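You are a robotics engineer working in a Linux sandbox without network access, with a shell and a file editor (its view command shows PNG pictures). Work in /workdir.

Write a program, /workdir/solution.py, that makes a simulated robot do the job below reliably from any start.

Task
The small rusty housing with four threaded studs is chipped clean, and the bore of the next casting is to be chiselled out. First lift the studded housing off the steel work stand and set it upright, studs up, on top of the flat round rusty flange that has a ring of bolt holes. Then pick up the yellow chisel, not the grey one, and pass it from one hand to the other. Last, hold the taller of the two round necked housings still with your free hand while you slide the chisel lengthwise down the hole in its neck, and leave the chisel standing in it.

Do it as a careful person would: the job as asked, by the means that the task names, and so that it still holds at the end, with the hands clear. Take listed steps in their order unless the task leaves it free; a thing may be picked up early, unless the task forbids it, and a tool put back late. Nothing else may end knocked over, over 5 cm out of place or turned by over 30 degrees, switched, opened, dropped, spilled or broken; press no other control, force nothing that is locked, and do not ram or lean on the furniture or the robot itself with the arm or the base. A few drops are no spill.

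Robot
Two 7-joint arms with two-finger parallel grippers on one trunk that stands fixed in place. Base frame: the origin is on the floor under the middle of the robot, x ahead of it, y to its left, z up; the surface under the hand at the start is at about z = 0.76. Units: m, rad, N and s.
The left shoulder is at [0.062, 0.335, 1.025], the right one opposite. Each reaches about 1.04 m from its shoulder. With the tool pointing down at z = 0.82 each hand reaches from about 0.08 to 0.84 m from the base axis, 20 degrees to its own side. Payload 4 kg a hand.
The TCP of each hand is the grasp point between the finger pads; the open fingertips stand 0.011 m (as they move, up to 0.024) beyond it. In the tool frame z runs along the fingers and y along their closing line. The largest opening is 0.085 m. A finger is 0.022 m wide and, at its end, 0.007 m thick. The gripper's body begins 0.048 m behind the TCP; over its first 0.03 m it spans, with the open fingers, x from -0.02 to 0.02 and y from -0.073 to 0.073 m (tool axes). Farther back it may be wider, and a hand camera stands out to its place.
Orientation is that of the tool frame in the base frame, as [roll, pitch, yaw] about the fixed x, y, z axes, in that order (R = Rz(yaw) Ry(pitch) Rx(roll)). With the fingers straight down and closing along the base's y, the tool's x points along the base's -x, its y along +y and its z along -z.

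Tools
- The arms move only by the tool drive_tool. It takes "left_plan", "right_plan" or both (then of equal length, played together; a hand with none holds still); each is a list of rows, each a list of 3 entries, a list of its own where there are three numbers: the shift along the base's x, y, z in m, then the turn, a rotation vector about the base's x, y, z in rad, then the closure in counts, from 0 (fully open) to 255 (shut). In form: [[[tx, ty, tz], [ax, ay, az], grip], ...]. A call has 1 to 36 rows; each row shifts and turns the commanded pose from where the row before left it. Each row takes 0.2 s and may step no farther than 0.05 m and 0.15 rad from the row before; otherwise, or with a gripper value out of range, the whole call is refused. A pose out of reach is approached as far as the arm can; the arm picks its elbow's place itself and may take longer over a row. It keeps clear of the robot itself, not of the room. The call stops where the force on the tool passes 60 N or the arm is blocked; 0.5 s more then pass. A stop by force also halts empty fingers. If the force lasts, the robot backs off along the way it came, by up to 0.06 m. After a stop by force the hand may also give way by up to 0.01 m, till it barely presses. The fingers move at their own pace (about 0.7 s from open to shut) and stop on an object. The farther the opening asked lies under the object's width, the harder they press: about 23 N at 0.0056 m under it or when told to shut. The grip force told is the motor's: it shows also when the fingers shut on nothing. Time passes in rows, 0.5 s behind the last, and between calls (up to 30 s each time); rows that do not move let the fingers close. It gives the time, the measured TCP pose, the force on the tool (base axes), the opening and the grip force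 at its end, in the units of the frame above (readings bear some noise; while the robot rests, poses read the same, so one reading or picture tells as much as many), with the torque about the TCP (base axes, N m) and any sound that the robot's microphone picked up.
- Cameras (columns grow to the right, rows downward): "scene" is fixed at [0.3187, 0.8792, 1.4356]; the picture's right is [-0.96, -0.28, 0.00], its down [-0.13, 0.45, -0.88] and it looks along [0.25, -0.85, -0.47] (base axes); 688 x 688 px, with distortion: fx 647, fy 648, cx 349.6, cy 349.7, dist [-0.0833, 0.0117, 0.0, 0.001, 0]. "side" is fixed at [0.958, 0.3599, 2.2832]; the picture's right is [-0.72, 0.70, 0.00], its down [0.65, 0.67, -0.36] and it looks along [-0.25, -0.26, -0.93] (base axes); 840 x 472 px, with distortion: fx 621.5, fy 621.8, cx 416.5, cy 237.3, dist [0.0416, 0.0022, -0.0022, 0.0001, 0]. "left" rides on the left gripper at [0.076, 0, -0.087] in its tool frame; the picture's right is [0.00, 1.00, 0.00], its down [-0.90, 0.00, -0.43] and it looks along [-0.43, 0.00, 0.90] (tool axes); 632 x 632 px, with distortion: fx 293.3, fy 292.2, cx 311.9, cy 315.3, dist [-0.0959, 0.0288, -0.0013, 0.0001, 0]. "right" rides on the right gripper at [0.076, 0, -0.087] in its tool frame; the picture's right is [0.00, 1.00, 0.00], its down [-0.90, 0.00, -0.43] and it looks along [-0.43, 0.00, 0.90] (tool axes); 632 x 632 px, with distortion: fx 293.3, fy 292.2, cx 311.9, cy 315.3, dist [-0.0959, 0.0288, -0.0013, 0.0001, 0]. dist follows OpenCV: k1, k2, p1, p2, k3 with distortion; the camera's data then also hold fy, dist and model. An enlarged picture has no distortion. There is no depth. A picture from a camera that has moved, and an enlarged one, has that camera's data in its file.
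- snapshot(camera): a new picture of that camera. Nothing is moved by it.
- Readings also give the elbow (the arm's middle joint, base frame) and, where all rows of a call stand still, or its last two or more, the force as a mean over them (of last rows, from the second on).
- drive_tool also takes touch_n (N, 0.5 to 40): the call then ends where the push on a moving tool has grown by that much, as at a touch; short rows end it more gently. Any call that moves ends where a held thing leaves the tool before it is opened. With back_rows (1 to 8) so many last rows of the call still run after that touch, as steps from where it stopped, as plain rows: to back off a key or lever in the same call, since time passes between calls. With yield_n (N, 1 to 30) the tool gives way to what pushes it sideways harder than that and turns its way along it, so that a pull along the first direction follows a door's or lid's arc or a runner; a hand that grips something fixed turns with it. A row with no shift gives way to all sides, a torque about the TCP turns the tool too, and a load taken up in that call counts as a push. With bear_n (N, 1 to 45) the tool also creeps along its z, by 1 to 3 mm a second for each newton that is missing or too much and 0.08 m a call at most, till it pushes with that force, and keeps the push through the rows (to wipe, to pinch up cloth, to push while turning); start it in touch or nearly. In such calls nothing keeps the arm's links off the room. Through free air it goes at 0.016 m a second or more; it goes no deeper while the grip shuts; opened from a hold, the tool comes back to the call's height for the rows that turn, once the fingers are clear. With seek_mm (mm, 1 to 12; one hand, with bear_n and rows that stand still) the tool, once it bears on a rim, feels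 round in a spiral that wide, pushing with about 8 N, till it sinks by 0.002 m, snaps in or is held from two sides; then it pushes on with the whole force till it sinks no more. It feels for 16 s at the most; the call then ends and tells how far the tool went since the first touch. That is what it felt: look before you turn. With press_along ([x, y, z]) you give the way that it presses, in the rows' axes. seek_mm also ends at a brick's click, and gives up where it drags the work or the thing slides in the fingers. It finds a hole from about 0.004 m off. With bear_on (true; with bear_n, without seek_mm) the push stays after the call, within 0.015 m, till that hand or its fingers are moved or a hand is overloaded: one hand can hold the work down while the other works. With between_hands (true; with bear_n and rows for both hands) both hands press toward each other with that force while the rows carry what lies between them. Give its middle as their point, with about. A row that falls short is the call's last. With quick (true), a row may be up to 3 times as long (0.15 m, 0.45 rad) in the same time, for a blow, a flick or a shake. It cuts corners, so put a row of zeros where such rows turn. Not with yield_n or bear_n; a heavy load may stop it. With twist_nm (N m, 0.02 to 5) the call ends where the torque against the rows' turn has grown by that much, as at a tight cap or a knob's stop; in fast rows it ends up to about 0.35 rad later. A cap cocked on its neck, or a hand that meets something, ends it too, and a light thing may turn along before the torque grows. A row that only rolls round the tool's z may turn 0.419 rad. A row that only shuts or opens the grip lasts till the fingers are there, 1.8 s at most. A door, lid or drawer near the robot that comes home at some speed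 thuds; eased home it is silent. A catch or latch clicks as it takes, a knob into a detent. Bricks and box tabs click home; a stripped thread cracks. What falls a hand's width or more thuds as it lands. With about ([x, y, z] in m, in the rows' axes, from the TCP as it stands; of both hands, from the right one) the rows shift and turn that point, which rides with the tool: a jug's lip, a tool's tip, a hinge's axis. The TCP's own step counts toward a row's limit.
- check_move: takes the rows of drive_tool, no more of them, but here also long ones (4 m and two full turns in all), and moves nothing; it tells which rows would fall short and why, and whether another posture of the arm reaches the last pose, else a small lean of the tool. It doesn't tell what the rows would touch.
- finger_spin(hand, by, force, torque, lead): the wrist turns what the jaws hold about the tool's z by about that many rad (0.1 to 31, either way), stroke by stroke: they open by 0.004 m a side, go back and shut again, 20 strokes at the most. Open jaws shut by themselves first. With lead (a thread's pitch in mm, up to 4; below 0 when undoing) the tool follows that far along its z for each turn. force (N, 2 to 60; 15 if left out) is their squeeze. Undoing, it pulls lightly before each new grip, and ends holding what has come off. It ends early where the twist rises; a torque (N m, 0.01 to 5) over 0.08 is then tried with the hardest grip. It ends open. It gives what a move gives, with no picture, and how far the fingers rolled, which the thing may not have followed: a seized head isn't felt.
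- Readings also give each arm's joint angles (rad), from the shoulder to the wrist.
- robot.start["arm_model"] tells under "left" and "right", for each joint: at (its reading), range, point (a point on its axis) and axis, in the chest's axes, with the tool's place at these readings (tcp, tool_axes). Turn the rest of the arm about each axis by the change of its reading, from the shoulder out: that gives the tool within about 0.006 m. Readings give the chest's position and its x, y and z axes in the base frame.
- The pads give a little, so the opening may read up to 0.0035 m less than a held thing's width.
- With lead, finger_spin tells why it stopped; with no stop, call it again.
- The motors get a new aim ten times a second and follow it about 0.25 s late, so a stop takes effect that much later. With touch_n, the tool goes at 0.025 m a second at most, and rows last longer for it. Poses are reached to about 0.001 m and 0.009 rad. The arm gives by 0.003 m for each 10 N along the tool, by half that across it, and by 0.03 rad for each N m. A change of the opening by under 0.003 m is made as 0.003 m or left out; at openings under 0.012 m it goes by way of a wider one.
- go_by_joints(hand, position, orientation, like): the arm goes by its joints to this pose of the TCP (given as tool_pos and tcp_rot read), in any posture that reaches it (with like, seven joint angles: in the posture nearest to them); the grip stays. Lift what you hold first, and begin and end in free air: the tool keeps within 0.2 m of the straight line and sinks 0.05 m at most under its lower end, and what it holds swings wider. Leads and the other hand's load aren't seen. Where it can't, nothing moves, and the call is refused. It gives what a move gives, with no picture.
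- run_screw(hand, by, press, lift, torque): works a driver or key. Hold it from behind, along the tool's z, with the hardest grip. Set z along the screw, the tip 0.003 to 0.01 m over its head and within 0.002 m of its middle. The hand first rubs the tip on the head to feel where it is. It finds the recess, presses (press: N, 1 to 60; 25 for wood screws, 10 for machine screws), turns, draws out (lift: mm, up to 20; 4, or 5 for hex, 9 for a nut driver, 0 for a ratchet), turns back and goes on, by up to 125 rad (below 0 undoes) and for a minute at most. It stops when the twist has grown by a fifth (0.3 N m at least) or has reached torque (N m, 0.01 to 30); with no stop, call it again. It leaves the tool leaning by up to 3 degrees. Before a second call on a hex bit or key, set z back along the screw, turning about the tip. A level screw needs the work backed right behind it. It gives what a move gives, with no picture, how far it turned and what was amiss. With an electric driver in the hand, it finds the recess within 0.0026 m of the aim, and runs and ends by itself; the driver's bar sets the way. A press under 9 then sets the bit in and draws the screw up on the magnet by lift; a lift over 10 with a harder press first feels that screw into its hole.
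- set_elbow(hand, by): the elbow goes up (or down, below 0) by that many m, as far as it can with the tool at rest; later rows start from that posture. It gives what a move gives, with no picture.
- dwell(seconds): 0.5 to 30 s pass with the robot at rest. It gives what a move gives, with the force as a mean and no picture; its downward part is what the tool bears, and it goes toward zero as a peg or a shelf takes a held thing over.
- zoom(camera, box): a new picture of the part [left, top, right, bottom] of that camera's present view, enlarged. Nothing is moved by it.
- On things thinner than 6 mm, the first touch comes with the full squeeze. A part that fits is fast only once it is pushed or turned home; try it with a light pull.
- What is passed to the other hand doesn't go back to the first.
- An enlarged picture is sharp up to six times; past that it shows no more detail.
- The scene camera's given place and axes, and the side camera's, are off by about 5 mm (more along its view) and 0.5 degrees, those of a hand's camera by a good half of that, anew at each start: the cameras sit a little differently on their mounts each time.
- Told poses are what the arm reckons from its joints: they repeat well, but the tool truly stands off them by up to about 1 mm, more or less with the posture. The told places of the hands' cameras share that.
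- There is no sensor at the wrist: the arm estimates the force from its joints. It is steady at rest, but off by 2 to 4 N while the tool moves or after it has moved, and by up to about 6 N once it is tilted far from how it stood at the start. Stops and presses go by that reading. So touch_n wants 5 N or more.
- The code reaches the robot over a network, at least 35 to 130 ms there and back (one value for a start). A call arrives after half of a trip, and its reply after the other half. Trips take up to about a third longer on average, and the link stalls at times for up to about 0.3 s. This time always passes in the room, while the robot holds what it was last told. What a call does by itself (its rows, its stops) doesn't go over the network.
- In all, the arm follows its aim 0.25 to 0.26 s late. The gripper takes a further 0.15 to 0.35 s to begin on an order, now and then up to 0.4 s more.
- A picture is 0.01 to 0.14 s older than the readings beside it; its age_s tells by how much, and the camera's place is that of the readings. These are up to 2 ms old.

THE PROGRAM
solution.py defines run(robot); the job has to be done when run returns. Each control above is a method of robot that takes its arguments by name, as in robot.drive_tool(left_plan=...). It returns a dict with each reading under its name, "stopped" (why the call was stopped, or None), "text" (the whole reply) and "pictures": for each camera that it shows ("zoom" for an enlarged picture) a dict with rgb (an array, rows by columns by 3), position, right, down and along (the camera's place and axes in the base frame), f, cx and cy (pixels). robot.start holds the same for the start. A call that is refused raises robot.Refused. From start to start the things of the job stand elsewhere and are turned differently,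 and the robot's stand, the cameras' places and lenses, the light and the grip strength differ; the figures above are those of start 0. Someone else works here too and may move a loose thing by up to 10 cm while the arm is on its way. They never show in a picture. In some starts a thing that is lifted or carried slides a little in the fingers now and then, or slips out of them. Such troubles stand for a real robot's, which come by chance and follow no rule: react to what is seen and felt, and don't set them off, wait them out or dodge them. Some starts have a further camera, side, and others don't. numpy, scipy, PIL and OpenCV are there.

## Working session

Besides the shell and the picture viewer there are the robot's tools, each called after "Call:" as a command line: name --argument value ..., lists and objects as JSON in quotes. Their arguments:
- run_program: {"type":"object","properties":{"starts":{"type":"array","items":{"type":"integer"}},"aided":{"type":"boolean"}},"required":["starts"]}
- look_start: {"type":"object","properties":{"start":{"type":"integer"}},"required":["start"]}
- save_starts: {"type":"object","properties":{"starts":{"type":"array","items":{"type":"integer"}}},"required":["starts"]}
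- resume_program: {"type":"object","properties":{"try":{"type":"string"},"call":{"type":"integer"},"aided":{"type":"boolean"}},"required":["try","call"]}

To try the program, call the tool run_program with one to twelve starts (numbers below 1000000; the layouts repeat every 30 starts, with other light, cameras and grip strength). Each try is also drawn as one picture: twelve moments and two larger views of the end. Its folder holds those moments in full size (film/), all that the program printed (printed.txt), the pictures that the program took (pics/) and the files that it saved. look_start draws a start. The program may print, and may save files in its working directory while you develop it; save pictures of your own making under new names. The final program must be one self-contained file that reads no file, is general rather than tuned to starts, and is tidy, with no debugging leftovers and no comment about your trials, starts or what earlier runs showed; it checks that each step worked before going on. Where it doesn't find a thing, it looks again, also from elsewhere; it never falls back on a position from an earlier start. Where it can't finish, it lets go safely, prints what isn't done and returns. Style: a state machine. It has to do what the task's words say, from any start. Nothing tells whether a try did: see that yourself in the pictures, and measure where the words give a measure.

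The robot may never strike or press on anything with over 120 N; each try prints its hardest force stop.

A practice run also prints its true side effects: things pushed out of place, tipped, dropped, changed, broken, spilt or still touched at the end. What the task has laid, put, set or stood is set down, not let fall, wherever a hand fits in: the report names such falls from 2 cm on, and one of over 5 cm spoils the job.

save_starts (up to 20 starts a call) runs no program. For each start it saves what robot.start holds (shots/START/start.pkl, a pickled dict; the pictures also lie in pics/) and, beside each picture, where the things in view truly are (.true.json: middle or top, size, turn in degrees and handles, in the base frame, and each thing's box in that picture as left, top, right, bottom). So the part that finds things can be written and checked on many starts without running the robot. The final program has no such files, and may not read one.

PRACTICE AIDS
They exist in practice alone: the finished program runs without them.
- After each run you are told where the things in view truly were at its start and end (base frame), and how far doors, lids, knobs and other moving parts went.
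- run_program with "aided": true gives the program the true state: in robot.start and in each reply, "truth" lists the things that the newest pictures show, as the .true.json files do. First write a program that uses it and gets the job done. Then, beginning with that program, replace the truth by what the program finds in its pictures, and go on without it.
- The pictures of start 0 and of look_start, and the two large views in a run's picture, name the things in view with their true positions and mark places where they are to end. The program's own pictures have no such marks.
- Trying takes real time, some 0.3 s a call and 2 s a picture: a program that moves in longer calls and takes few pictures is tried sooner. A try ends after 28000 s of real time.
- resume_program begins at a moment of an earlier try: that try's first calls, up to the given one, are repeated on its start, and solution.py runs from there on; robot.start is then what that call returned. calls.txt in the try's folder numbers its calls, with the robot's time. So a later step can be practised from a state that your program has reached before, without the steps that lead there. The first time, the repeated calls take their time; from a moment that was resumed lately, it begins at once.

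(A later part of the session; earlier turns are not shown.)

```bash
    def __init__(self, rig, side):
        self.rig, self.side = rig, side
        self.chain = Chain(rig.readings, side)
        self.shoulder = self.chain.shoulder
        self.closure, self.load = 0, None
        self.lens = rig.readings["pictures"][side]
        self.camera_error = mount_error(self.lens, self.p, self.R)

    @property
    def p(self):
        return np.array(self.rig.readings[f"{self.side}_tool_pos"])

    @property
    def R(self):
        return Rotation.from_euler("xyz", self.rig.readings[f"{self.side}_tcp_rot"]).as_matrix()

    @property
    def opening(self):
        return self.rig.readings[f"{self.side}_gripper_width"]

    def bearing(self, point):
        return azimuth(point - self.shoulder)

    def stretch(self, p, R):
        return length(p - WRIST_BACK * R[:, 2] - self.shoulder)

    def reaches(self, p, R):
        return 0.26 < self.stretch(p, R) < 0.72

    def within_reach(self, p, R):
        """The place p, drawn towards the shoulder as far as the arm needs."""
        inward = -heading(self.bearing(p - WRIST_BACK * R[:, 2]))
        return next((q for q in p + np.outer(np.arange(0, 0.4, 0.01), inward) if self.stretch(q, R) < 0.7), p)

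    def drive(self, rows, **limits):
        for first in range(0, len(rows), 36):
            stopped = self.rig.call("drive_tool", **{f"{self.side}_plan": rows[first:first + 36]}, **limits)["stopped"]
            if stopped:
                return stopped
        return None

    def rows_to(self, p, R, step, spin):
        shift, twist = p - self.p, turn_between(self.R, self.R if R is None else R)
        count = max(1, int(np.ceil(max(length(shift) / step, length(twist) / spin))))
        return [[(shift / count).tolist(), (twist / count).tolist(), self.closure]] * count

    def move(self, p, R=None, step=0.04, spin=0.12):
        """Go straight to a pose through free air."""
        stopped = self.drive(self.rows_to(p, R, step, spin))
        if stopped:
            raise Setback(f"the {self.side} arm {stopped}")
        if length(self.p - p) > 0.003:
            self.rig.call("dwell", seconds=0.6)

    def feel(self, p, R=None, step=0.005, touch=8):
        """Go slowly towards a pose till the hand touches something; tells how far it stayed short."""
        self.drive(self.rows_to(p, R, step, 0.03), touch_n=touch)
        return length(self.p - p)

    def jump(self, p, R, swivel=0.0):
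        """Go to a pose by the joints, into a posture chosen afresh."""
        stopped = self.rig.call("go_by_joints", hand=self.side, position=[float(v) for v in p],
                                orientation=Rotation.from_matrix(R).as_euler("xyz").tolist(),
                                like=self.chain.posture(p, R, swivel))["stopped"]
        if stopped:
            raise Setback(f"the {self.side} arm {stopped}")

    def rise(self, height):
        if self.p[2] < height - 0.01:
            self.move(self.within_reach(at_height(self.p, height), self.R))

    def back_off(self, distance):
        self.move(self.p - distance * self.R[:, 2], step=0.02)

    def set_fingers(self, opening):
        self.load = None
        self.closure = int(round(255 * (1 - opening / FULL_OPENING)))
        self.drive([[[0, 0, 0], [0, 0, 0], self.closure]])

    def grasp(self, name, thing, offset=0.0):
        """Shut the fingers on a thing, which they centre between them; tells whether they have it."""
        self.set_fingers(0.0)
        load = Load(name, (thing.at - self.p) @ self.R * [1, 0, 1] + offset * Y, self.R.T @ thing.R)
        self.load = load if load.fits(self.opening) else None
        return self.load is not None

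    def look(self, field=None):
        """A view from the hand's camera; with field (half width over distance), its enlarged middle."""
        if field:
            half, u, v = self.lens["f"] * field, self.lens["cx"], self.lens["cy"]
            box = [int(u - half), int(v - half), int(u + half), int(v + half)]
            picture = self.rig.call("zoom", camera=self.side, box=box)["pictures"]["zoom"]
        else:
            picture = self.rig.call("snapshot", camera=self.side)["pictures"][self.side]
        picture = dict(picture, position=picture["position"] + self.R @ self.camera_error)
        return View(picture, [hull for arm in self.rig.arms for hull in gripper_hulls(arm.p, arm.R, arm.opening)])

    def look_from(self, eye, target, radius=None, swivel=0.0):
        """Take the camera to eye, or as near as the arm reaches, and look at target."""
        eye, az = np.array(eye, float), self.bearing(target)
        while self.stretch(*view_pose(eye, target, az)) > 0.7 and length((eye - self.shoulder)[:2]) > 0.3:
            eye -= 0.02 * heading(self.bearing(eye))
        self.jump(*view_pose(eye, target, az), swivel)
        return self.look(radius and radius / length(target - eye))
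E
cat > src/e_job.py <<'E'


# ---------------------------------------------------------------- the job

CRUISE = TABLE + 0.34           # an empty hand passes over everything at this height
CARRY = TABLE + 0.16            # a level chisel passes over the castings at this height
MEETING = np.array([0.55, 0.06, TABLE + 0.19])      # where both hands work with ease
OFFER_AZ = {"right": rad(45), "left": rad(-45)}
LOOKOUTS = {"left": [((0.62, 0.20, 1.33), (0.76, 0.20, 0.80)), ((0.46, 0.42, 1.30), (0.66, 0.36, 0.76))],
            "right": [((0.68, -0.16, 1.33), (0.78, -0.12, 0.80)), ((0.44, -0.32, 1.30), (0.54, -0.30, 0.76))]}
OTHER_ANGLES = [np.array(shift) for shift in ((0, 0, 0), (-0.07, 0.04, 0.03), (0.03, -0.05, -0.03))]
PINCH_OPENING, CHISEL_OPENING = 0.026, 0.044
PINCH_DEPTH = 0.0045            # the pinch is centred this far under the housing's upper face
LIFTING_SWIVEL = 1.3            # the elbow swung aside spares the shoulder at long reach
MOST_VISITS = 6


class Job:
    """A state machine: each state is a method that does one step, checks it and names the next state."""

    def __init__(self, robot):
        self.rig = Rig(robot)
        self.left, self.right = self.rig.arms
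        self.visits = Counter()
        self.undone = ["set the studded housing on the flange", "pass the yellow chisel from hand to hand",
                       "stand the chisel in the tall housing's bore"]
        self.housing = self.flange = self.stand = self.chisel = self.mouth = None
        self.mouths = []
        self.owner = self.right         # the hand that is to have the chisel; the left one after the pass
        self.picker = self.right

    def run(self):
        state = "survey"
        while state != "done":
            self.visits[state] += 1
            if self.visits[state] > MOST_VISITS:
                print(f"Giving up: {state} does not succeed.")
                return self.give_up()
            try:
                state = getattr(self, state)()
            except Setback as setback:
                print(f"{state}: {setback}")
                state = "recover"
        print("The job is done.")

    def tick_off(self, word):
        self.undone = [step for step in self.undone if word not in step.split()]

    def other_angle(self, state):
        return OTHER_ANGLES[(self.visits[state] - 1) % len(OTHER_ANGLES)]

    # ------------------------------------------------------------ the room

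    def blocks(self):
        """What is known to stand on the table, apart from the chisel."""
        blocks = [cylinder(mouth.at, CASTING_RADIUS, TABLE + 0.045) for mouth in self.mouths]
        blocks += [cylinder(mouth.at, NECK_RADIUS + 0.002, mouth.at[2]) for mouth in self.mouths]
        blocks += [cylinder(self.flange.at, FLANGE_RADIUS, self.flange.at[2]),
                   cylinder(self.flange.at, RING_RADIUS + 0.005, self.flange.at[2] + HOUSING_HEIGHT + 0.022)]
        top = self.stand.at[2]
        blocks.append(Block(self.stand.at, azimuth(self.stand.R[:, 0]), STAND_HALF, STAND_HALF, 0.0, top - 0.03, top + 0.05))
        legs = self.stand.at + grid([-1, 1], [-1, 1], [0]) * (STAND_HALF - 0.012) @ self.stand.R.T
        return blocks + [cylinder(leg, 0.018, top) for leg in legs]

    def free_spot(self):
        """The place near the meeting point that has room all round."""
        places = MEETING + lattice([-0.04, -0.2, 0], [0.08, 0.1, 0], 0.02)
        room = np.min([block.distance(places - drop * UP) for block in self.blocks() for drop in (0, 0.17)], axis=0)
        return places[np.argmax(np.minimum(room, 0.18) - 0.2 * np.linalg.norm(places - MEETING, axis=1))]

    def park(self, arm):
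        """Take an empty hand up and over to its own side."""
        eye, target = map(np.array, LOOKOUTS[arm.side][-1])
        p, R = view_pose(eye, target, arm.bearing(target))
        if length(arm.p - p) > 0.1:
            arm.rise(CRUISE)
            arm.jump(p, R)

    def survey(self):
        views = [arm.look_from(eye + self.other_angle("survey"), np.array(target))
                 for arm in self.rig.arms for eye, target in LOOKOUTS[arm.side]]
        self.mouths = find_mouths(views, WORK_LOW + 0.04 * UP, WORK_HIGH + 0.17 * UP)[:2]
        self.flange = find_flange(views, WORK_LOW, WORK_HIGH, 1.1, [mouth.at for mouth in self.mouths])
        self.housing = find_housing(views, WORK_LOW + (STAND_HEIGHT + 0.03) * UP, WORK_HIGH + 0.37 * UP, 8)
        self.stand = self.housing and find_stand(views, self.housing.at)
        self.chisel = find_loose_chisel(views)
        if len(self.mouths) < 2 or not (self.flange and self.housing and self.stand):
            return "survey"
        self.mouth = max(self.mouths, key=lambda mouth: mouth.at[2])
        return "grip_housing"

    # ------------------------------------------------------------ the studded housing

    def pinch_pose(self, housing):
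        """Across the upper ring, through the window that faces the arm, swung a little towards the arm."""
        up, outward = housing.R[:, 2], heading(self.right.bearing(housing.at))
        window = max((sign * housing.R[:, k] for sign in (-1, 1) for k in (0, 1)), key=lambda way: way @ outward)
        swing = np.clip(np.arctan2(np.cross(window, outward) @ up, window @ outward), -rad(15), rad(15))
        p = housing.at - PINCH_DEPTH * up - 0.042 * turn(up * swing * 0.5) @ window
        return p, axes(turn(up * swing) @ window, up)

    def grip_housing(self):
        arm, rough = self.right, self.housing
        az = arm.bearing(rough.at)
        arm.set_fingers(FULL_OPENING)
        views = [arm.look_from(rough.at - 0.14 * heading(az + side) + 0.24 * UP + 0.4 * self.other_angle("grip_housing"),
                               rough.at, 0.11) for side in (rad(35), rad(-35))]
        self.housing = find_housing(views, rough.at - 0.03, rough.at + 0.03, 2)
        if not self.housing:
            return "survey"
        p, R = self.pinch_pose(self.housing)
        arm.jump(p - 0.13 * R[:, 2] + 0.04 * R[:, 1], R, LIFTING_SWIVEL)
        arm.set_fingers(PINCH_OPENING)
        arm.move(p - 0.055 * R[:, 2], R, step=0.02)
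        now = refine(HOUSING, [arm.look()], self.housing.at, self.housing.R, freedom((X, Y, UP), 0.004), (0.002, 0.001))
        in_place = now.score > 0.9 and length(now.at - self.housing.at) < 0.012
        if in_place and arm.feel(p, R, touch=10) < 0.006 and arm.grasp("housing", self.housing, PINCH_DEPTH):
            return "lift_housing"
        arm.set_fingers(PINCH_OPENING)
        arm.move(p - 0.12 * R[:, 2], R, step=0.02)
        arm.rise(rough.at[2] + 0.12)
        return "grip_housing"

    def lift_housing(self):
        arm = self.right
        arm.move(arm.p - 0.035 * arm.R[:, 2] + 0.03 * arm.R[:, 1], step=0.008)
        arm.move(arm.p - 0.06 * heading(arm.bearing(arm.p)) + 0.015 * UP, step=0.02)
        arm.move(at_height(self.free_spot() - 0.1 * Y + 0.03 * X, arm.p[2]), aim(rad(-10), rad(20), -np.pi / 2), 0.03, 0.08)
        return "set_housing"

    def setting_pose(self, az):
        """The hand's pose with the housing upright in the middle of the flange."""
        R = aim(az, 0.0, -np.pi / 2)
        return self.flange.at + HOUSING_HEIGHT * UP - R @ self.right.load.at, R

    def setting_direction(self):
        """The way to the flange on which the lower knuckle keeps clear of the chisel."""
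        if not self.chisel:
            return rad(-30)
        rod = [Block(self.chisel.at, azimuth(self.chisel.R[:, 2]), CHISEL_LENGTH / 2, 0.0, 0.014, TABLE, TABLE + 0.06)]

        def merit(az):
            knuckle = at_height(self.flange.at, TABLE + 0.02) - np.outer(np.linspace(0.08, 0.18, 6), heading(az))
            return min(rod[0].distance(knuckle).min(), 0.04) - 0.01 * abs(az - rad(-30))
        return max(rad(np.arange(-70, 16, 5)), key=merit)

    def set_housing(self):
        arm, az = self.right, self.setting_direction()
        p, R = self.setting_pose(az)
        for back, up in ((0.09, 0.16), (0.12, 0.2)):
            arm.move(p - back * heading(az) + up * UP - 0.03 * R[:, 0], aim(az, rad(20), -np.pi / 2), 0.03, 0.08)
            seen = find_flange([arm.look()], self.flange.at - 0.12, self.flange.at + 0.12, 0.7)
            if seen:
                self.flange = seen if length(seen.at - self.flange.at) > 0.008 else self.flange
                break
        p, R = self.setting_pose(az)
        arm.move(p + 0.05 * UP, R, 0.025, 0.07)
        arm.move(p + 0.015 * UP, R, 0.01)
        for _ in range(3):
            arm.feel(p - 0.012 * UP, R, step=0.002, touch=7)
            if arm.p[2] - p[2] < 0.005:
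                break
        if abs(arm.p[2] - p[2]) > 0.009:
            arm.move(p + 0.05 * UP, R, 0.01)
            return "set_housing"
        arm.set_fingers(PINCH_OPENING)
        arm.back_off(0.045)
        arm.move(arm.p - 0.02 * heading(az) + 0.16 * UP, aim(az, rad(30), -np.pi / 2))
        return "check_housing"

    def housing_near_flange(self):
        arm, top = self.right, self.flange.at + HOUSING_HEIGHT * UP
        arm.set_fingers(FULL_OPENING)
        arm.rise(CRUISE)
        az = arm.bearing(top)
        views = [arm.look_from(top - 0.16 * heading(az + side) + 0.36 * UP + self.other_angle("check_housing"), top, 0.17)
                 for side in (rad(20), rad(-40))]
        self.housing = find_housing(views, top - [0.1, 0.1, 0.035], top + [0.1, 0.1, 0.015], 3)

    def check_housing(self):
        self.housing_near_flange()
        if not self.housing:
            return "check_housing"
        off = self.housing.at - self.flange.at - HOUSING_HEIGHT * UP
        if length(off[:2]) > 0.015 or abs(off[2]) > 0.012 or angle_between(self.housing.R[:, 2], UP) > rad(6):
            return "grip_housing"
        self.tick_off("flange")
        return "find_chisel"

    # ------------------------------------------------------------ picking up the chisel

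    def find_chisel(self):
        """Look from above where the chisel was last known, then over the whole table."""
        arm, near = self.owner, at_height(self.chisel.at if self.chisel else MEETING, TABLE)
        shift, az = self.other_angle("find_chisel"), arm.bearing(near)
        self.park(self.left if arm is self.right else self.right)
        arm.rise(CRUISE)
        arm.set_fingers(FULL_OPENING)
        views = [arm.look_from(near - 0.14 * heading(az + side) + 0.48 * UP + shift, near) for side in (rad(45), rad(-45))]
        self.chisel = find_loose_chisel(views)
        if self.chisel:
            return "grip_chisel" if length((self.chisel.at - near)[:2]) < 0.2 else "find_chisel"
        self.park(arm)
        views += [each.look_from(eye + shift, np.array(target)) for each in self.rig.arms for eye, target in LOOKOUTS[each.side]]
        self.chisel = find_loose_chisel(views)
        return "find_chisel"

    def chisel_grasps(self, arm):
        """Each way for an arm to take the loose chisel: its merit, the pose, and whether it suits the next step."""
        axis, blocks = self.chisel.R[:, 2], self.blocks()
        square = axes(-UP + axis * axis[2], np.cross(axis, -UP) * -1)
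        best_along, best_lean = (0.0, 0.0) if arm is self.right else (-0.045, 15.0)
        pads = grid([-0.011, 0.011], [-CHISEL_OPENING / 2 - 0.007, CHISEL_OPENING / 2 + 0.007], [fingertip(0.02)])
        for along, lean, roll, flip in grid(np.arange(-0.06, 0.04, 0.015), np.arange(-45, 46, 15), [-12, 0, 12], [0, 1]):
            R = turn(axis * rad(roll)) @ square @ turn(-Y * rad(lean)) @ turn(UP * np.pi * flip)
            p = self.chisel.at + along * axis - 0.008 * R[:, 2]
            p = p + R[:, 2] * max(0, TABLE + 0.002 - (p + pads @ R.T)[:, 2].min()) / R[2, 2]
            if not (arm.reaches(p, R) and arm.reaches(p - 0.06 * R[:, 2], R)):
                continue
            gap = hand_clearance(blocks, p, R, CHISEL_OPENING, 0.1)
            gap = min(gap, (p + gripper_balls(0)[:3, :3] @ R.T)[:, 2].min() - TABLE - 0.03)
            suits = arm is self.owner and not flip and abs(along - best_along) < 0.02 and abs(lean - best_lean) < 20
            merit = (100 * min(gap, 0.008) + 10 * min(gap, 0.03) + 0.5 * suits - 0.01 * abs(roll)
                     - 2 * abs(along - best_along * suits) - 0.003 * abs(lean - best_lean * suits))
            yield merit, p, R, suits

    def grip_chisel(self):
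        for arm in (self.owner, self.left if self.owner is self.right else self.right):
            grasp = max(self.chisel_grasps(arm), key=lambda grasp: grasp[0], default=None)
            if grasp:
                break
        else:
            return "find_chisel"
        _, p, R, suits = grasp
        self.picker = arm
        self.park(self.left if arm is self.right else self.right)
        arm.rise(CRUISE)
        arm.jump(arm.within_reach(at_height(p - 0.1 * R[:, 2], CRUISE), R), R)
        arm.set_fingers(CHISEL_OPENING)
        arm.move(arm.within_reach(p - 0.09 * R[:, 2], R), R)
        planned = self.chisel
        self.chisel = refind_chisel([arm.look()], planned)
        if not self.chisel:
            self.chisel = planned
            return "find_chisel"
        swing = turn(UP * wrap(azimuth(self.chisel.R[:, 2]) - azimuth(planned.R[:, 2])))
        if length(self.chisel.at - planned.at) > 0.015 or angle_between(swing @ X, X) > rad(8):
            return "grip_chisel"
        p, R = self.chisel.at + swing @ (p - planned.at), swing @ R
        arm.move(p - 0.04 * R[:, 2], R, step=0.02)
        short = arm.feel(p, R, touch=10)
        now = refind_chisel([arm.look()], self.chisel)
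        if now and short < 0.006 and self.lies_between_pads(now, arm) and arm.grasp("chisel", now):
            arm.move(arm.within_reach(p - 0.08 * R[:, 2], R), step=0.015)
            arm.rise(CARRY + max(0, p[2] - TABLE - 0.03))
            return "raise_chisel" if suits else "move_chisel_clear"
        arm.set_fingers(CHISEL_OPENING)
        arm.move(arm.within_reach(p - 0.1 * R[:, 2], R), step=0.02)
        return "find_chisel"

    def lies_between_pads(self, now, arm):
        along = abs((now.at - self.chisel.at) @ self.chisel.R[:, 2])
        point = now.at + now.R[:, 2] * ((arm.p - now.at) @ now.R[:, 2])
        return (along < 0.012 and abs((point - arm.p) @ arm.R[:, 1]) < 0.008
                and angle_between(now.R[:, 2], self.chisel.R[:, 2]) < rad(10))

    def lay_chisel_down(self, arm):
        """Lay the held chisel flat on the free spot."""
        spot = self.free_spot()
        arm.move(at_height(spot, max(arm.p[2], spot[2])))
        arm.jump(arm.p, aim(OFFER_AZ[arm.side], np.pi / 2))
        axis = arm.R @ arm.load.R[:, 2]
        R = turn_onto(axis, axis * [1, 1, 0]) @ arm.R
        p = at_height(spot, TABLE + CHISEL_WIDTH / 2) - R @ arm.load.at
        arm.move(p + 0.04 * UP, R, step=0.02)
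        arm.feel(p - 0.005 * UP, R, step=0.003)
        self.chisel = Found(at_height(spot, TABLE + CHISEL_WIDTH / 2), R @ arm.load.R, 0.0)
        arm.set_fingers(CHISEL_OPENING)
        arm.back_off(0.06)

    def move_chisel_clear(self):
        self.lay_chisel_down(self.picker)
        return "find_chisel"

    # ------------------------------------------------------------ from hand to hand

    @staticmethod
    def hanging_pose(arm, tip, az):
        """The pose in which the held chisel hangs plumb, with its edge at tip."""
        axis = arm.load.R[:, 2]
        R = aim(az, np.arctan2(axis[2], -axis[0]))
        return tip - R @ (arm.load.at + axis * CHISEL_LENGTH / 2), R

    def sight_load(self, arm, views):
        """Measure how the chisel sits in a hand; tells whether it could be seen."""
        R = arm.R
        at, frame = arm.p + R @ arm.load.at, R @ arm.load.R
        frame = turn_onto(frame[:, 2], frame[:, 2] - R[:, 1] * (frame[:, 2] @ R[:, 1])) @ frame
        self.chisel = best_of([fit_chisel(views, at, turn(R[:, 1] * lean) @ frame, (R[:, 0], R[:, 2]), (R[:, 1],), 0.05, False)
                               for lean in (-0.3, 0.0, 0.3)], -np.inf)
        if self.chisel.score < 0.5:
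            return False
        arm.load = Load("chisel", (self.chisel.at - arm.p) @ R, R.T @ self.chisel.R)
        return True

    def raise_chisel(self):
        """Bring the chisel over the free spot and stand it up there, edge down."""
        arm, spot = self.owner, self.free_spot()
        az = OFFER_AZ[arm.side]
        p, R = self.hanging_pose(arm, at_height(spot, TABLE + 0.09), az)
        turning_place = at_height(spot - 0.04 * heading(az), max(arm.p[2], CARRY))
        arm.move(turning_place, step=0.03)
        arm.jump(turning_place, aim(az, np.pi / 2))
        arm.move(p, R, spin=0.09)
        return "pass_chisel" if arm is self.right else "hold_casting"

    def pass_chisel(self):
        giver, taker = self.right, self.left
        az = OFFER_AZ["left"]
        middle = giver.p + giver.R @ giver.load.at
        taker.set_fingers(FULL_OPENING)
        taker.jump(middle - 0.11 * heading(az) + 0.11 * UP + 0.3 * self.other_angle("pass_chisel"), aim(az, rad(25)))
        if not self.sight_load(giver, [taker.look(), giver.look()]):
            return "pass_chisel"
        axis = self.chisel.R[:, 2]
        hold = self.chisel.at - 0.07 * axis
        if (giver.p - hold) @ axis < 0.04:
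            self.park(taker)
            return "move_chisel_clear"
        R = turn_onto(-UP, axis) @ aim(az, rad(30))
        taker.set_fingers(0.05)
        taker.move(hold - 0.05 * R[:, 2], R, step=0.025)
        if taker.feel(hold - 0.005 * R[:, 2], R, touch=10) > 0.008 or not taker.grasp("chisel", self.chisel):
            taker.set_fingers(0.05)
            taker.back_off(0.08)
            return "pass_chisel"
        self.owner = self.picker = taker
        giver.set_fingers(0.05)
        giver.move(giver.p - 0.07 * heading(OFFER_AZ["right"]) + 0.01 * UP, aim(OFFER_AZ["right"], rad(6)), step=0.025)
        giver.set_fingers(FULL_OPENING)
        self.sight_load(taker, [giver.look()])
        self.tick_off("pass")
        return "hold_casting"

    # ------------------------------------------------------------ into the bore

    def refind_mouth(self, view, spread):
        near = self.mouth.at
        mouths = find_mouths([view], near - spread * (X + Y), near + spread * (X + Y))
        if mouths:
            self.mouths = [mouths[0] if mouth is self.mouth else mouth for mouth in self.mouths]
            self.mouth = mouths[0]
        return bool(mouths)

    def neck_pose(self):
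        az = self.right.bearing(self.mouth.at)
        return self.mouth.at - 0.021 * UP - 0.004 * heading(az), aim(az, rad(14)), az

    def hold_casting(self):
        carrier, holder = self.left, self.right
        p, R, az = self.neck_pose()
        wait, hang = self.hanging_pose(carrier, self.mouth.at + 0.09 * heading(az + np.pi / 2) + 0.04 * UP, az - np.pi / 2)
        carrier.move(at_height(carrier.p, wait[2]), hang, step=0.03)
        carrier.move(wait, hang, step=0.03)
        holder.set_fingers(FULL_OPENING)
        lookout = p - 0.10 * heading(az) + 0.13 * UP + 0.4 * self.other_angle("hold_casting")
        if angle_between(holder.R[:, 2], R[:, 2]) > rad(30):
            holder.jump(at_height(p - 0.28 * heading(az), CRUISE), R)
        holder.move(lookout, R)
        view = holder.look()
        if not self.refind_mouth(view, 0.11) or length(self.neck_pose()[0] - p) > 0.02:
            return "hold_casting"
        self.sight_load(carrier, [view])
        p, R, az = self.neck_pose()
        holder.move(p - 0.052 * heading(az) + 0.05 * UP, R, step=0.02)
        holder.move(p - 0.046 * heading(az), R, step=0.02)
        if self.refind_mouth(holder.look(), 0.02):
            p = self.neck_pose()[0]
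            if holder.feel(p, R, touch=12) < 0.008:
                holder.set_fingers(0.0)
                if abs(holder.opening - 2 * NECK_RADIUS) < 0.006:
                    return "insert_chisel"
        self.release_casting()
        return "hold_casting"

    def release_casting(self):
        arm = self.right
        back = -heading(azimuth(arm.R[:, 2]))
        arm.set_fingers(FULL_OPENING)
        arm.move(arm.p + 0.05 * back, step=0.02)
        arm.move(arm.p + 0.065 * back + 0.13 * UP, step=0.03)

    def insert_chisel(self):
        carrier, holder = self.left, self.right
        az = azimuth(holder.R[:, 2]) - np.pi / 2
        self.refind_mouth(holder.look(), 0.012)
        carrier.move(*self.hanging_pose(carrier, self.mouth.at + 0.03 * UP, az), step=0.02)
        axis = carrier.R @ carrier.load.R[:, 2]
        blade = refine(CHISEL, [holder.look()], carrier.p + carrier.R @ carrier.load.at, carrier.R @ carrier.load.R,
                       freedom((holder.R[:, 1],), 0.006), (0.003, 0.0015, 0.001))
        if blade.score > 0.1:
            carrier.load = carrier.load._replace(at=(blade.at - carrier.p) @ carrier.R)
        over, R = self.hanging_pose(carrier, self.mouth.at + 0.015 * UP, az)
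        carrier.move(over, R, step=0.01)
        floor = self.hanging_pose(carrier, at_height(self.mouth.at, TABLE), az)[0]
        for _ in range(3):
            if carrier.feel(floor + 0.015 * UP, R, touch=7) < 0.003:
                break
        if carrier.p[2] - floor[2] > 0.035:
            carrier.move(over + 0.02 * UP, R, step=0.01)
            return "insert_chisel"
        carrier.feel(floor - 0.012 * UP, R, step=0.002, touch=7)
        return "let_go"

    def let_go(self):
        self.left.set_fingers(0.05)
        self.left.back_off(0.12)
        self.release_casting()
        return "check_chisel"

    def chisel_stands_in_bore(self):
        places = self.mouth.at + lattice([-0.024, -0.024, 0.02], [0.024, 0.024, 0.06], 0.008)
        return len(coloured([arm.look() for arm in self.rig.arms], places, YELLOW, 0.003, 0.6, 2)) >= 8

    def check_chisel(self):
        self.left.set_fingers(FULL_OPENING)
        if not self.chisel_stands_in_bore():
            return "find_chisel"
        self.tick_off("bore")
        return "done"

    # ------------------------------------------------------------ when a step has gone wrong

    def recover(self):
        """Free the hands that hold nothing, and go on from the step that is due."""
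        for arm in self.rig.arms:
            if not arm.load:
                self.withdraw(arm)
        if self.right.load and self.right.load.name == "housing":
            return "set_housing"
        if any("flange" in step for step in self.undone):
            return "survey"
        if self.owner.load:
            return "pass_chisel" if self.owner is self.right else "hold_casting"
        if self.picker.load:
            return "move_chisel_clear"
        self.chisel = Found(self.picker.p, np.eye(3), 0.0)
        return "find_chisel"

    def withdraw(self, arm):
        if arm.p[2] < CRUISE - 0.01:
            arm.set_fingers(min(arm.opening + 0.025, FULL_OPENING))
            arm.move(arm.within_reach(arm.p - 0.05 * arm.R[:, 2], arm.R), step=0.02)
            arm.rise(CRUISE)

    def give_up(self):
        for arm in self.rig.arms:
            try:
                if arm.load:
                    spot = self.free_spot()
                    arm.move(at_height(spot, max(arm.p[2], spot[2])), step=0.02)
                    arm.feel(at_height(spot, TABLE), step=0.004)
                self.withdraw(arm)
            except Setback as setback:
                print(setback)
        for step in self.undone:
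            print(f"Not done: {step}.")


def run(robot):
    Job(robot).run()
E
cat > dev/probe.py <<'E'


# ======== development instrumentation
import pickle as _pickle, time as _time
_say = print
def _log(*a):
    with open('log.txt', 'a') as f: _say(*a, file=f)
def print(*a):
    _say(_S['t'], *[str(x)[:150] for x in a]); _log('PRINT', *a)
_S = dict(t=0.0, truth={}, state='', n=0, job=None)
np.set_printoptions(precision=3, suppress=True, linewidth=200)
def _true(key):
    L = [t for n, t in _S['truth'].items() if key in n and 'centre' in t]
    return f"{L[0]['centre']} y{L[0]['yaw']} t{L[0]['tilt']}" if L else ''
_call = Rig.call
def _logged_call(self, control, **kw):
    reply = None; _S['n'] += 1
    class Spy:
        Refused = self.robot.Refused
        def __getattr__(s, name):
            def f(**k):
                nonlocal reply
                reply = getattr(real, name)(**k); return reply
            return f
    real, self.robot = self.robot, Spy()
    try: return _call(self, control, **kw)
    finally:
        self.robot = real
        if reply is not None:
            L = self.readings; _S['t'] = L['time_s']
            for t in reply.get('truth') or []: _S['truth'][t['name']] = t
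            h = kw.get('hand') or kw.get('camera') or ('left' if 'left_plan' in kw else 'right')
            if control in ('snapshot', 'zoom'):
                pic = dict(next(iter(reply['pictures'].values()))); pic['rgb'] = cv2.imencode('.png', pic['rgb'])[1]
                arm = [a for a in self.arms if a.side == h][0]; pic['position'] = pic['position'] + arm.R @ arm.camera_error
                with open('shots.pkl', 'ab') as f:
                    _pickle.dump(dict(tag=_S['state'], cam=h, pic=pic, fixed=True, call=_S['n'], truth=dict(_S['truth']), read={k: v for k, v in L.items() if k not in ('pictures', 'text', 'truth', 'arm_model')}), f)
                _log(f"#{_S['n']} {L['time_s']:.1f} {control} {h}")
            else:
                extra = 'OUT-OF-REACH' if 'out of reach' in reply['text'] else ''
                extra += ' HEARD ' + reply['text'].split('heard')[1][:20] if 'heard' in reply['text'] else ''
                rows = kw.get(h + '_plan'); what = control[:5] + (f"[{len(rows)}]" if rows else '') + (' touch' if 'touch_n' in kw else '')
                _log(f"#{_S['n']} {L['time_s']:.1f} {what} {h} {np.round(L[h + '_tool_pos'], 3).tolist()} F{L[h + '_force']} w{L[h + '_gripper_width']} q{np.round(L[h + '_joint angles'], 1).tolist()} e{np.round(L[h + '_elbow'], 2).tolist()} {extra} {(reply['stopped'] or '')[:75]}")
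                if 'OUT' in extra: _say(L['time_s'], 'OUT OF REACH', _S['state'])
Rig.call = _logged_call
def _show(f):
    if f is None: return 'None'
    if isinstance(f, list): return ' ; '.join(_show(x) for x in f)
    if isinstance(f, Found): return f"{f.at} z{f.R[:, 2].round(2)} s{f.score:.2f}"
    return str(f)
def _wrap(name, key):
    g = globals()[name]
    def w(*a, **k):
        t = _time.process_time(); r = g(*a, **k); _log(f"   {name} -> {_show(r)} | true {_true(key)} ({_time.process_time() - t:.1f}s)"); return r
    globals()[name] = w
for _n, _k in dict(find_housing='studded', find_stand='stand', find_flange='flange', find_mouths='tall bearing', find_loose_chisel='yellow', refind_chisel='yellow', mount_error='none').items(): _wrap(_n, _k)
def _wrap_method(name):
    g = getattr(Job, name)
    def w(self, *a):
        if not a and name in _STATES: _S['state'] = name; _log('==', name); _S['path'].append(name)
        r = g(self, *a)
        if name not in _STATES: _log(f"   {name} -> {r} {_show(self.chisel)} load {[a.load and (a.load.at, a.load.R[:, 2]) for a in self.rig.arms]} | true {_true('yellow')}")
        return r
    setattr(Job, name, w)
_S['path'] = []
_STATES = 'survey grip_housing lift_housing set_housing check_housing find_chisel grip_chisel move_chisel_clear raise_chisel pass_chisel hold_casting insert_chisel let_go check_chisel recover give_up'.split()
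for _n in _STATES + ['sight_load', 'chisel_stands_in_bore']: _wrap_method(_n)
_run = run
def run(robot):
    try: _run(robot)
    finally:
        rep = {k: v for k, v in Counter(_S['path']).items() if v > 1}
        if rep: _say('repeats', rep)
E
cat > build.sh <<'E'
#!/bin/sh
cd /workdir
cat src/a_geometry.py src/b_vision.py src/c_things.py src/d_robot.py src/e_job.py > final.py
if [ "$1" = final ]; then cp final.py solution.py; else cat final.py dev/probe.py $1 > solution.py; fi
python3 -c "import ast;ast.parse(open('/workdir/solution.py').read())" && wc -l solution.py
E
chmod +x build.sh; ./build.sh; cat > /tmp/t.py <<'E'
import sys,pickle; sys.path.insert(0,'/workdir')
from final import *
np.set_printoptions(precision=2,suppress=True,linewidth=200)
st=pickle.load(open('/workdir/shots/0/start.pkl','rb'))
class Rb: start=st
j=Job(Rb())
n = unit([0.4116, 0.1083, 0.9049]); ex = unit([0.9102, 0.0009, -0.4141]); R0=np.column_stack([ex,np.cross(n,ex),n])
for H in ([.873,.053],[.923,.053],[.873,.103]):
    p,R=j.pinch_pose(Found(np.r_[H,1.022]+0.0166*n,R0,1)); print(p,R[:,2],np.array(j.right.chain.posture(p-.13*R[:,2]+.04*R[:,1],R,1.3)))
for a in j.rig.arms:
    for e,t in LOOKOUTS[a.side]:
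        p,R=view_pose(np.array(e),np.array(t),a.bearing(np.array(t))); print(a.side,p,a.stretch(p,R),np.array(a.chain.posture(p,R,0)))
j.mouths=[Found(np.array([.744,.363,.878]),np.eye(3),1),Found(np.array([.605,.411,.828]),np.eye(3),1)]
j.flange=Found(np.array([.693,-.411,.79]),np.eye(3),1); j.stand=Found(np.array([.87,.092,.955]),turn(UP*rad(15)),1)
print(j.free_spot())
for C,yaw in (([.5,-.1],30),([.68,.0],170),([.66,.3],100)):
  for arm in j.rig.arms:
    j.owner=arm; j.chisel=Found(np.r_[C,.771],turn_onto(UP,heading(rad(yaw))),1)
    import time; t=time.time(); g=max(j.chisel_grasps(arm),key=lambda g:g[0],default=None); print(arm.side,C,yaw,g and (round(g[0],2),g[1].round(3).tolist(),'axis in tool',j.chisel.R[:,2]@g[2],g[3]),round(time.time()-t,1))
E
python3 /tmp/t.py
```

```text
1214 solution.py
[0.84 0.05 1.05] [ 0.87  0.26 -0.43] [ 1.27  0.84  1.38  1.48  1.55 -0.53 -0.71]
[0.89 0.05 1.05] [ 0.87  0.26 -0.43] [ 1.14  0.96  1.46  1.31  1.51 -0.66 -0.82]
[0.84 0.1  1.05] [ 0.87  0.26 -0.43] [ 1.07  0.65  0.76  1.36 -0.36  0.18  1.47]
left [0.62 0.21 1.21] 0.5678747917143034 [ 0.28  0.14  0.01  1.39  0.12  0.91 -0.12]
left [0.47 0.41 1.19] 0.43205332099980615 [-0.35 -0.24  0.1   1.92 -0.52  0.82  0.63]
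right [ 0.67 -0.16  1.21] 0.6268937008521448 [ 0.25  0.33 -0.01  1.11 -0.04  1.06  0.04]
right [ 0.43 -0.32  1.18] 0.4518461717437197 [-0.01 -0.3   0.02  1.85 -0.08  0.98  0.11]
[0.55 0.06 0.95]
left [0.5, -0.1] 30 (np.float64(1.6), [0.465, -0.12, 0.788], 'axis in tool', array([ 0.97, -0.  , -0.26]), np.True_) 0.1
right [0.5, -0.1] 30 (np.float64(1.6), [0.5, -0.1, 0.786], 'axis in tool', array([ 1., -0.,  0.]), np.True_) 0.1
left [0.68, 0.0] 170 (np.float64(1.56), [0.715, -0.006, 0.788], 'axis in tool', array([ 0.87,  0.  , -0.5 ]), np.True_) 0.0
right [0.68, 0.0] 170 (np.float64(1.56), [0.676, 0.001, 0.788], 'axis in tool', array([ 0.97,  0.  , -0.26]), np.True_) 0.0
left [0.66, 0.3] 100 (np.float64(1.51), [0.67, 0.245, 0.788], 'axis in tool', array([ 0.97, -0.  , -0.26]), np.True_) 0.1
right [0.66, 0.3] 100 (np.float64(-1.94), [0.654, 0.308, 0.792], 'axis in tool', array([ 0.71, -0.  ,  0.71]), np.False_) 0.0
```

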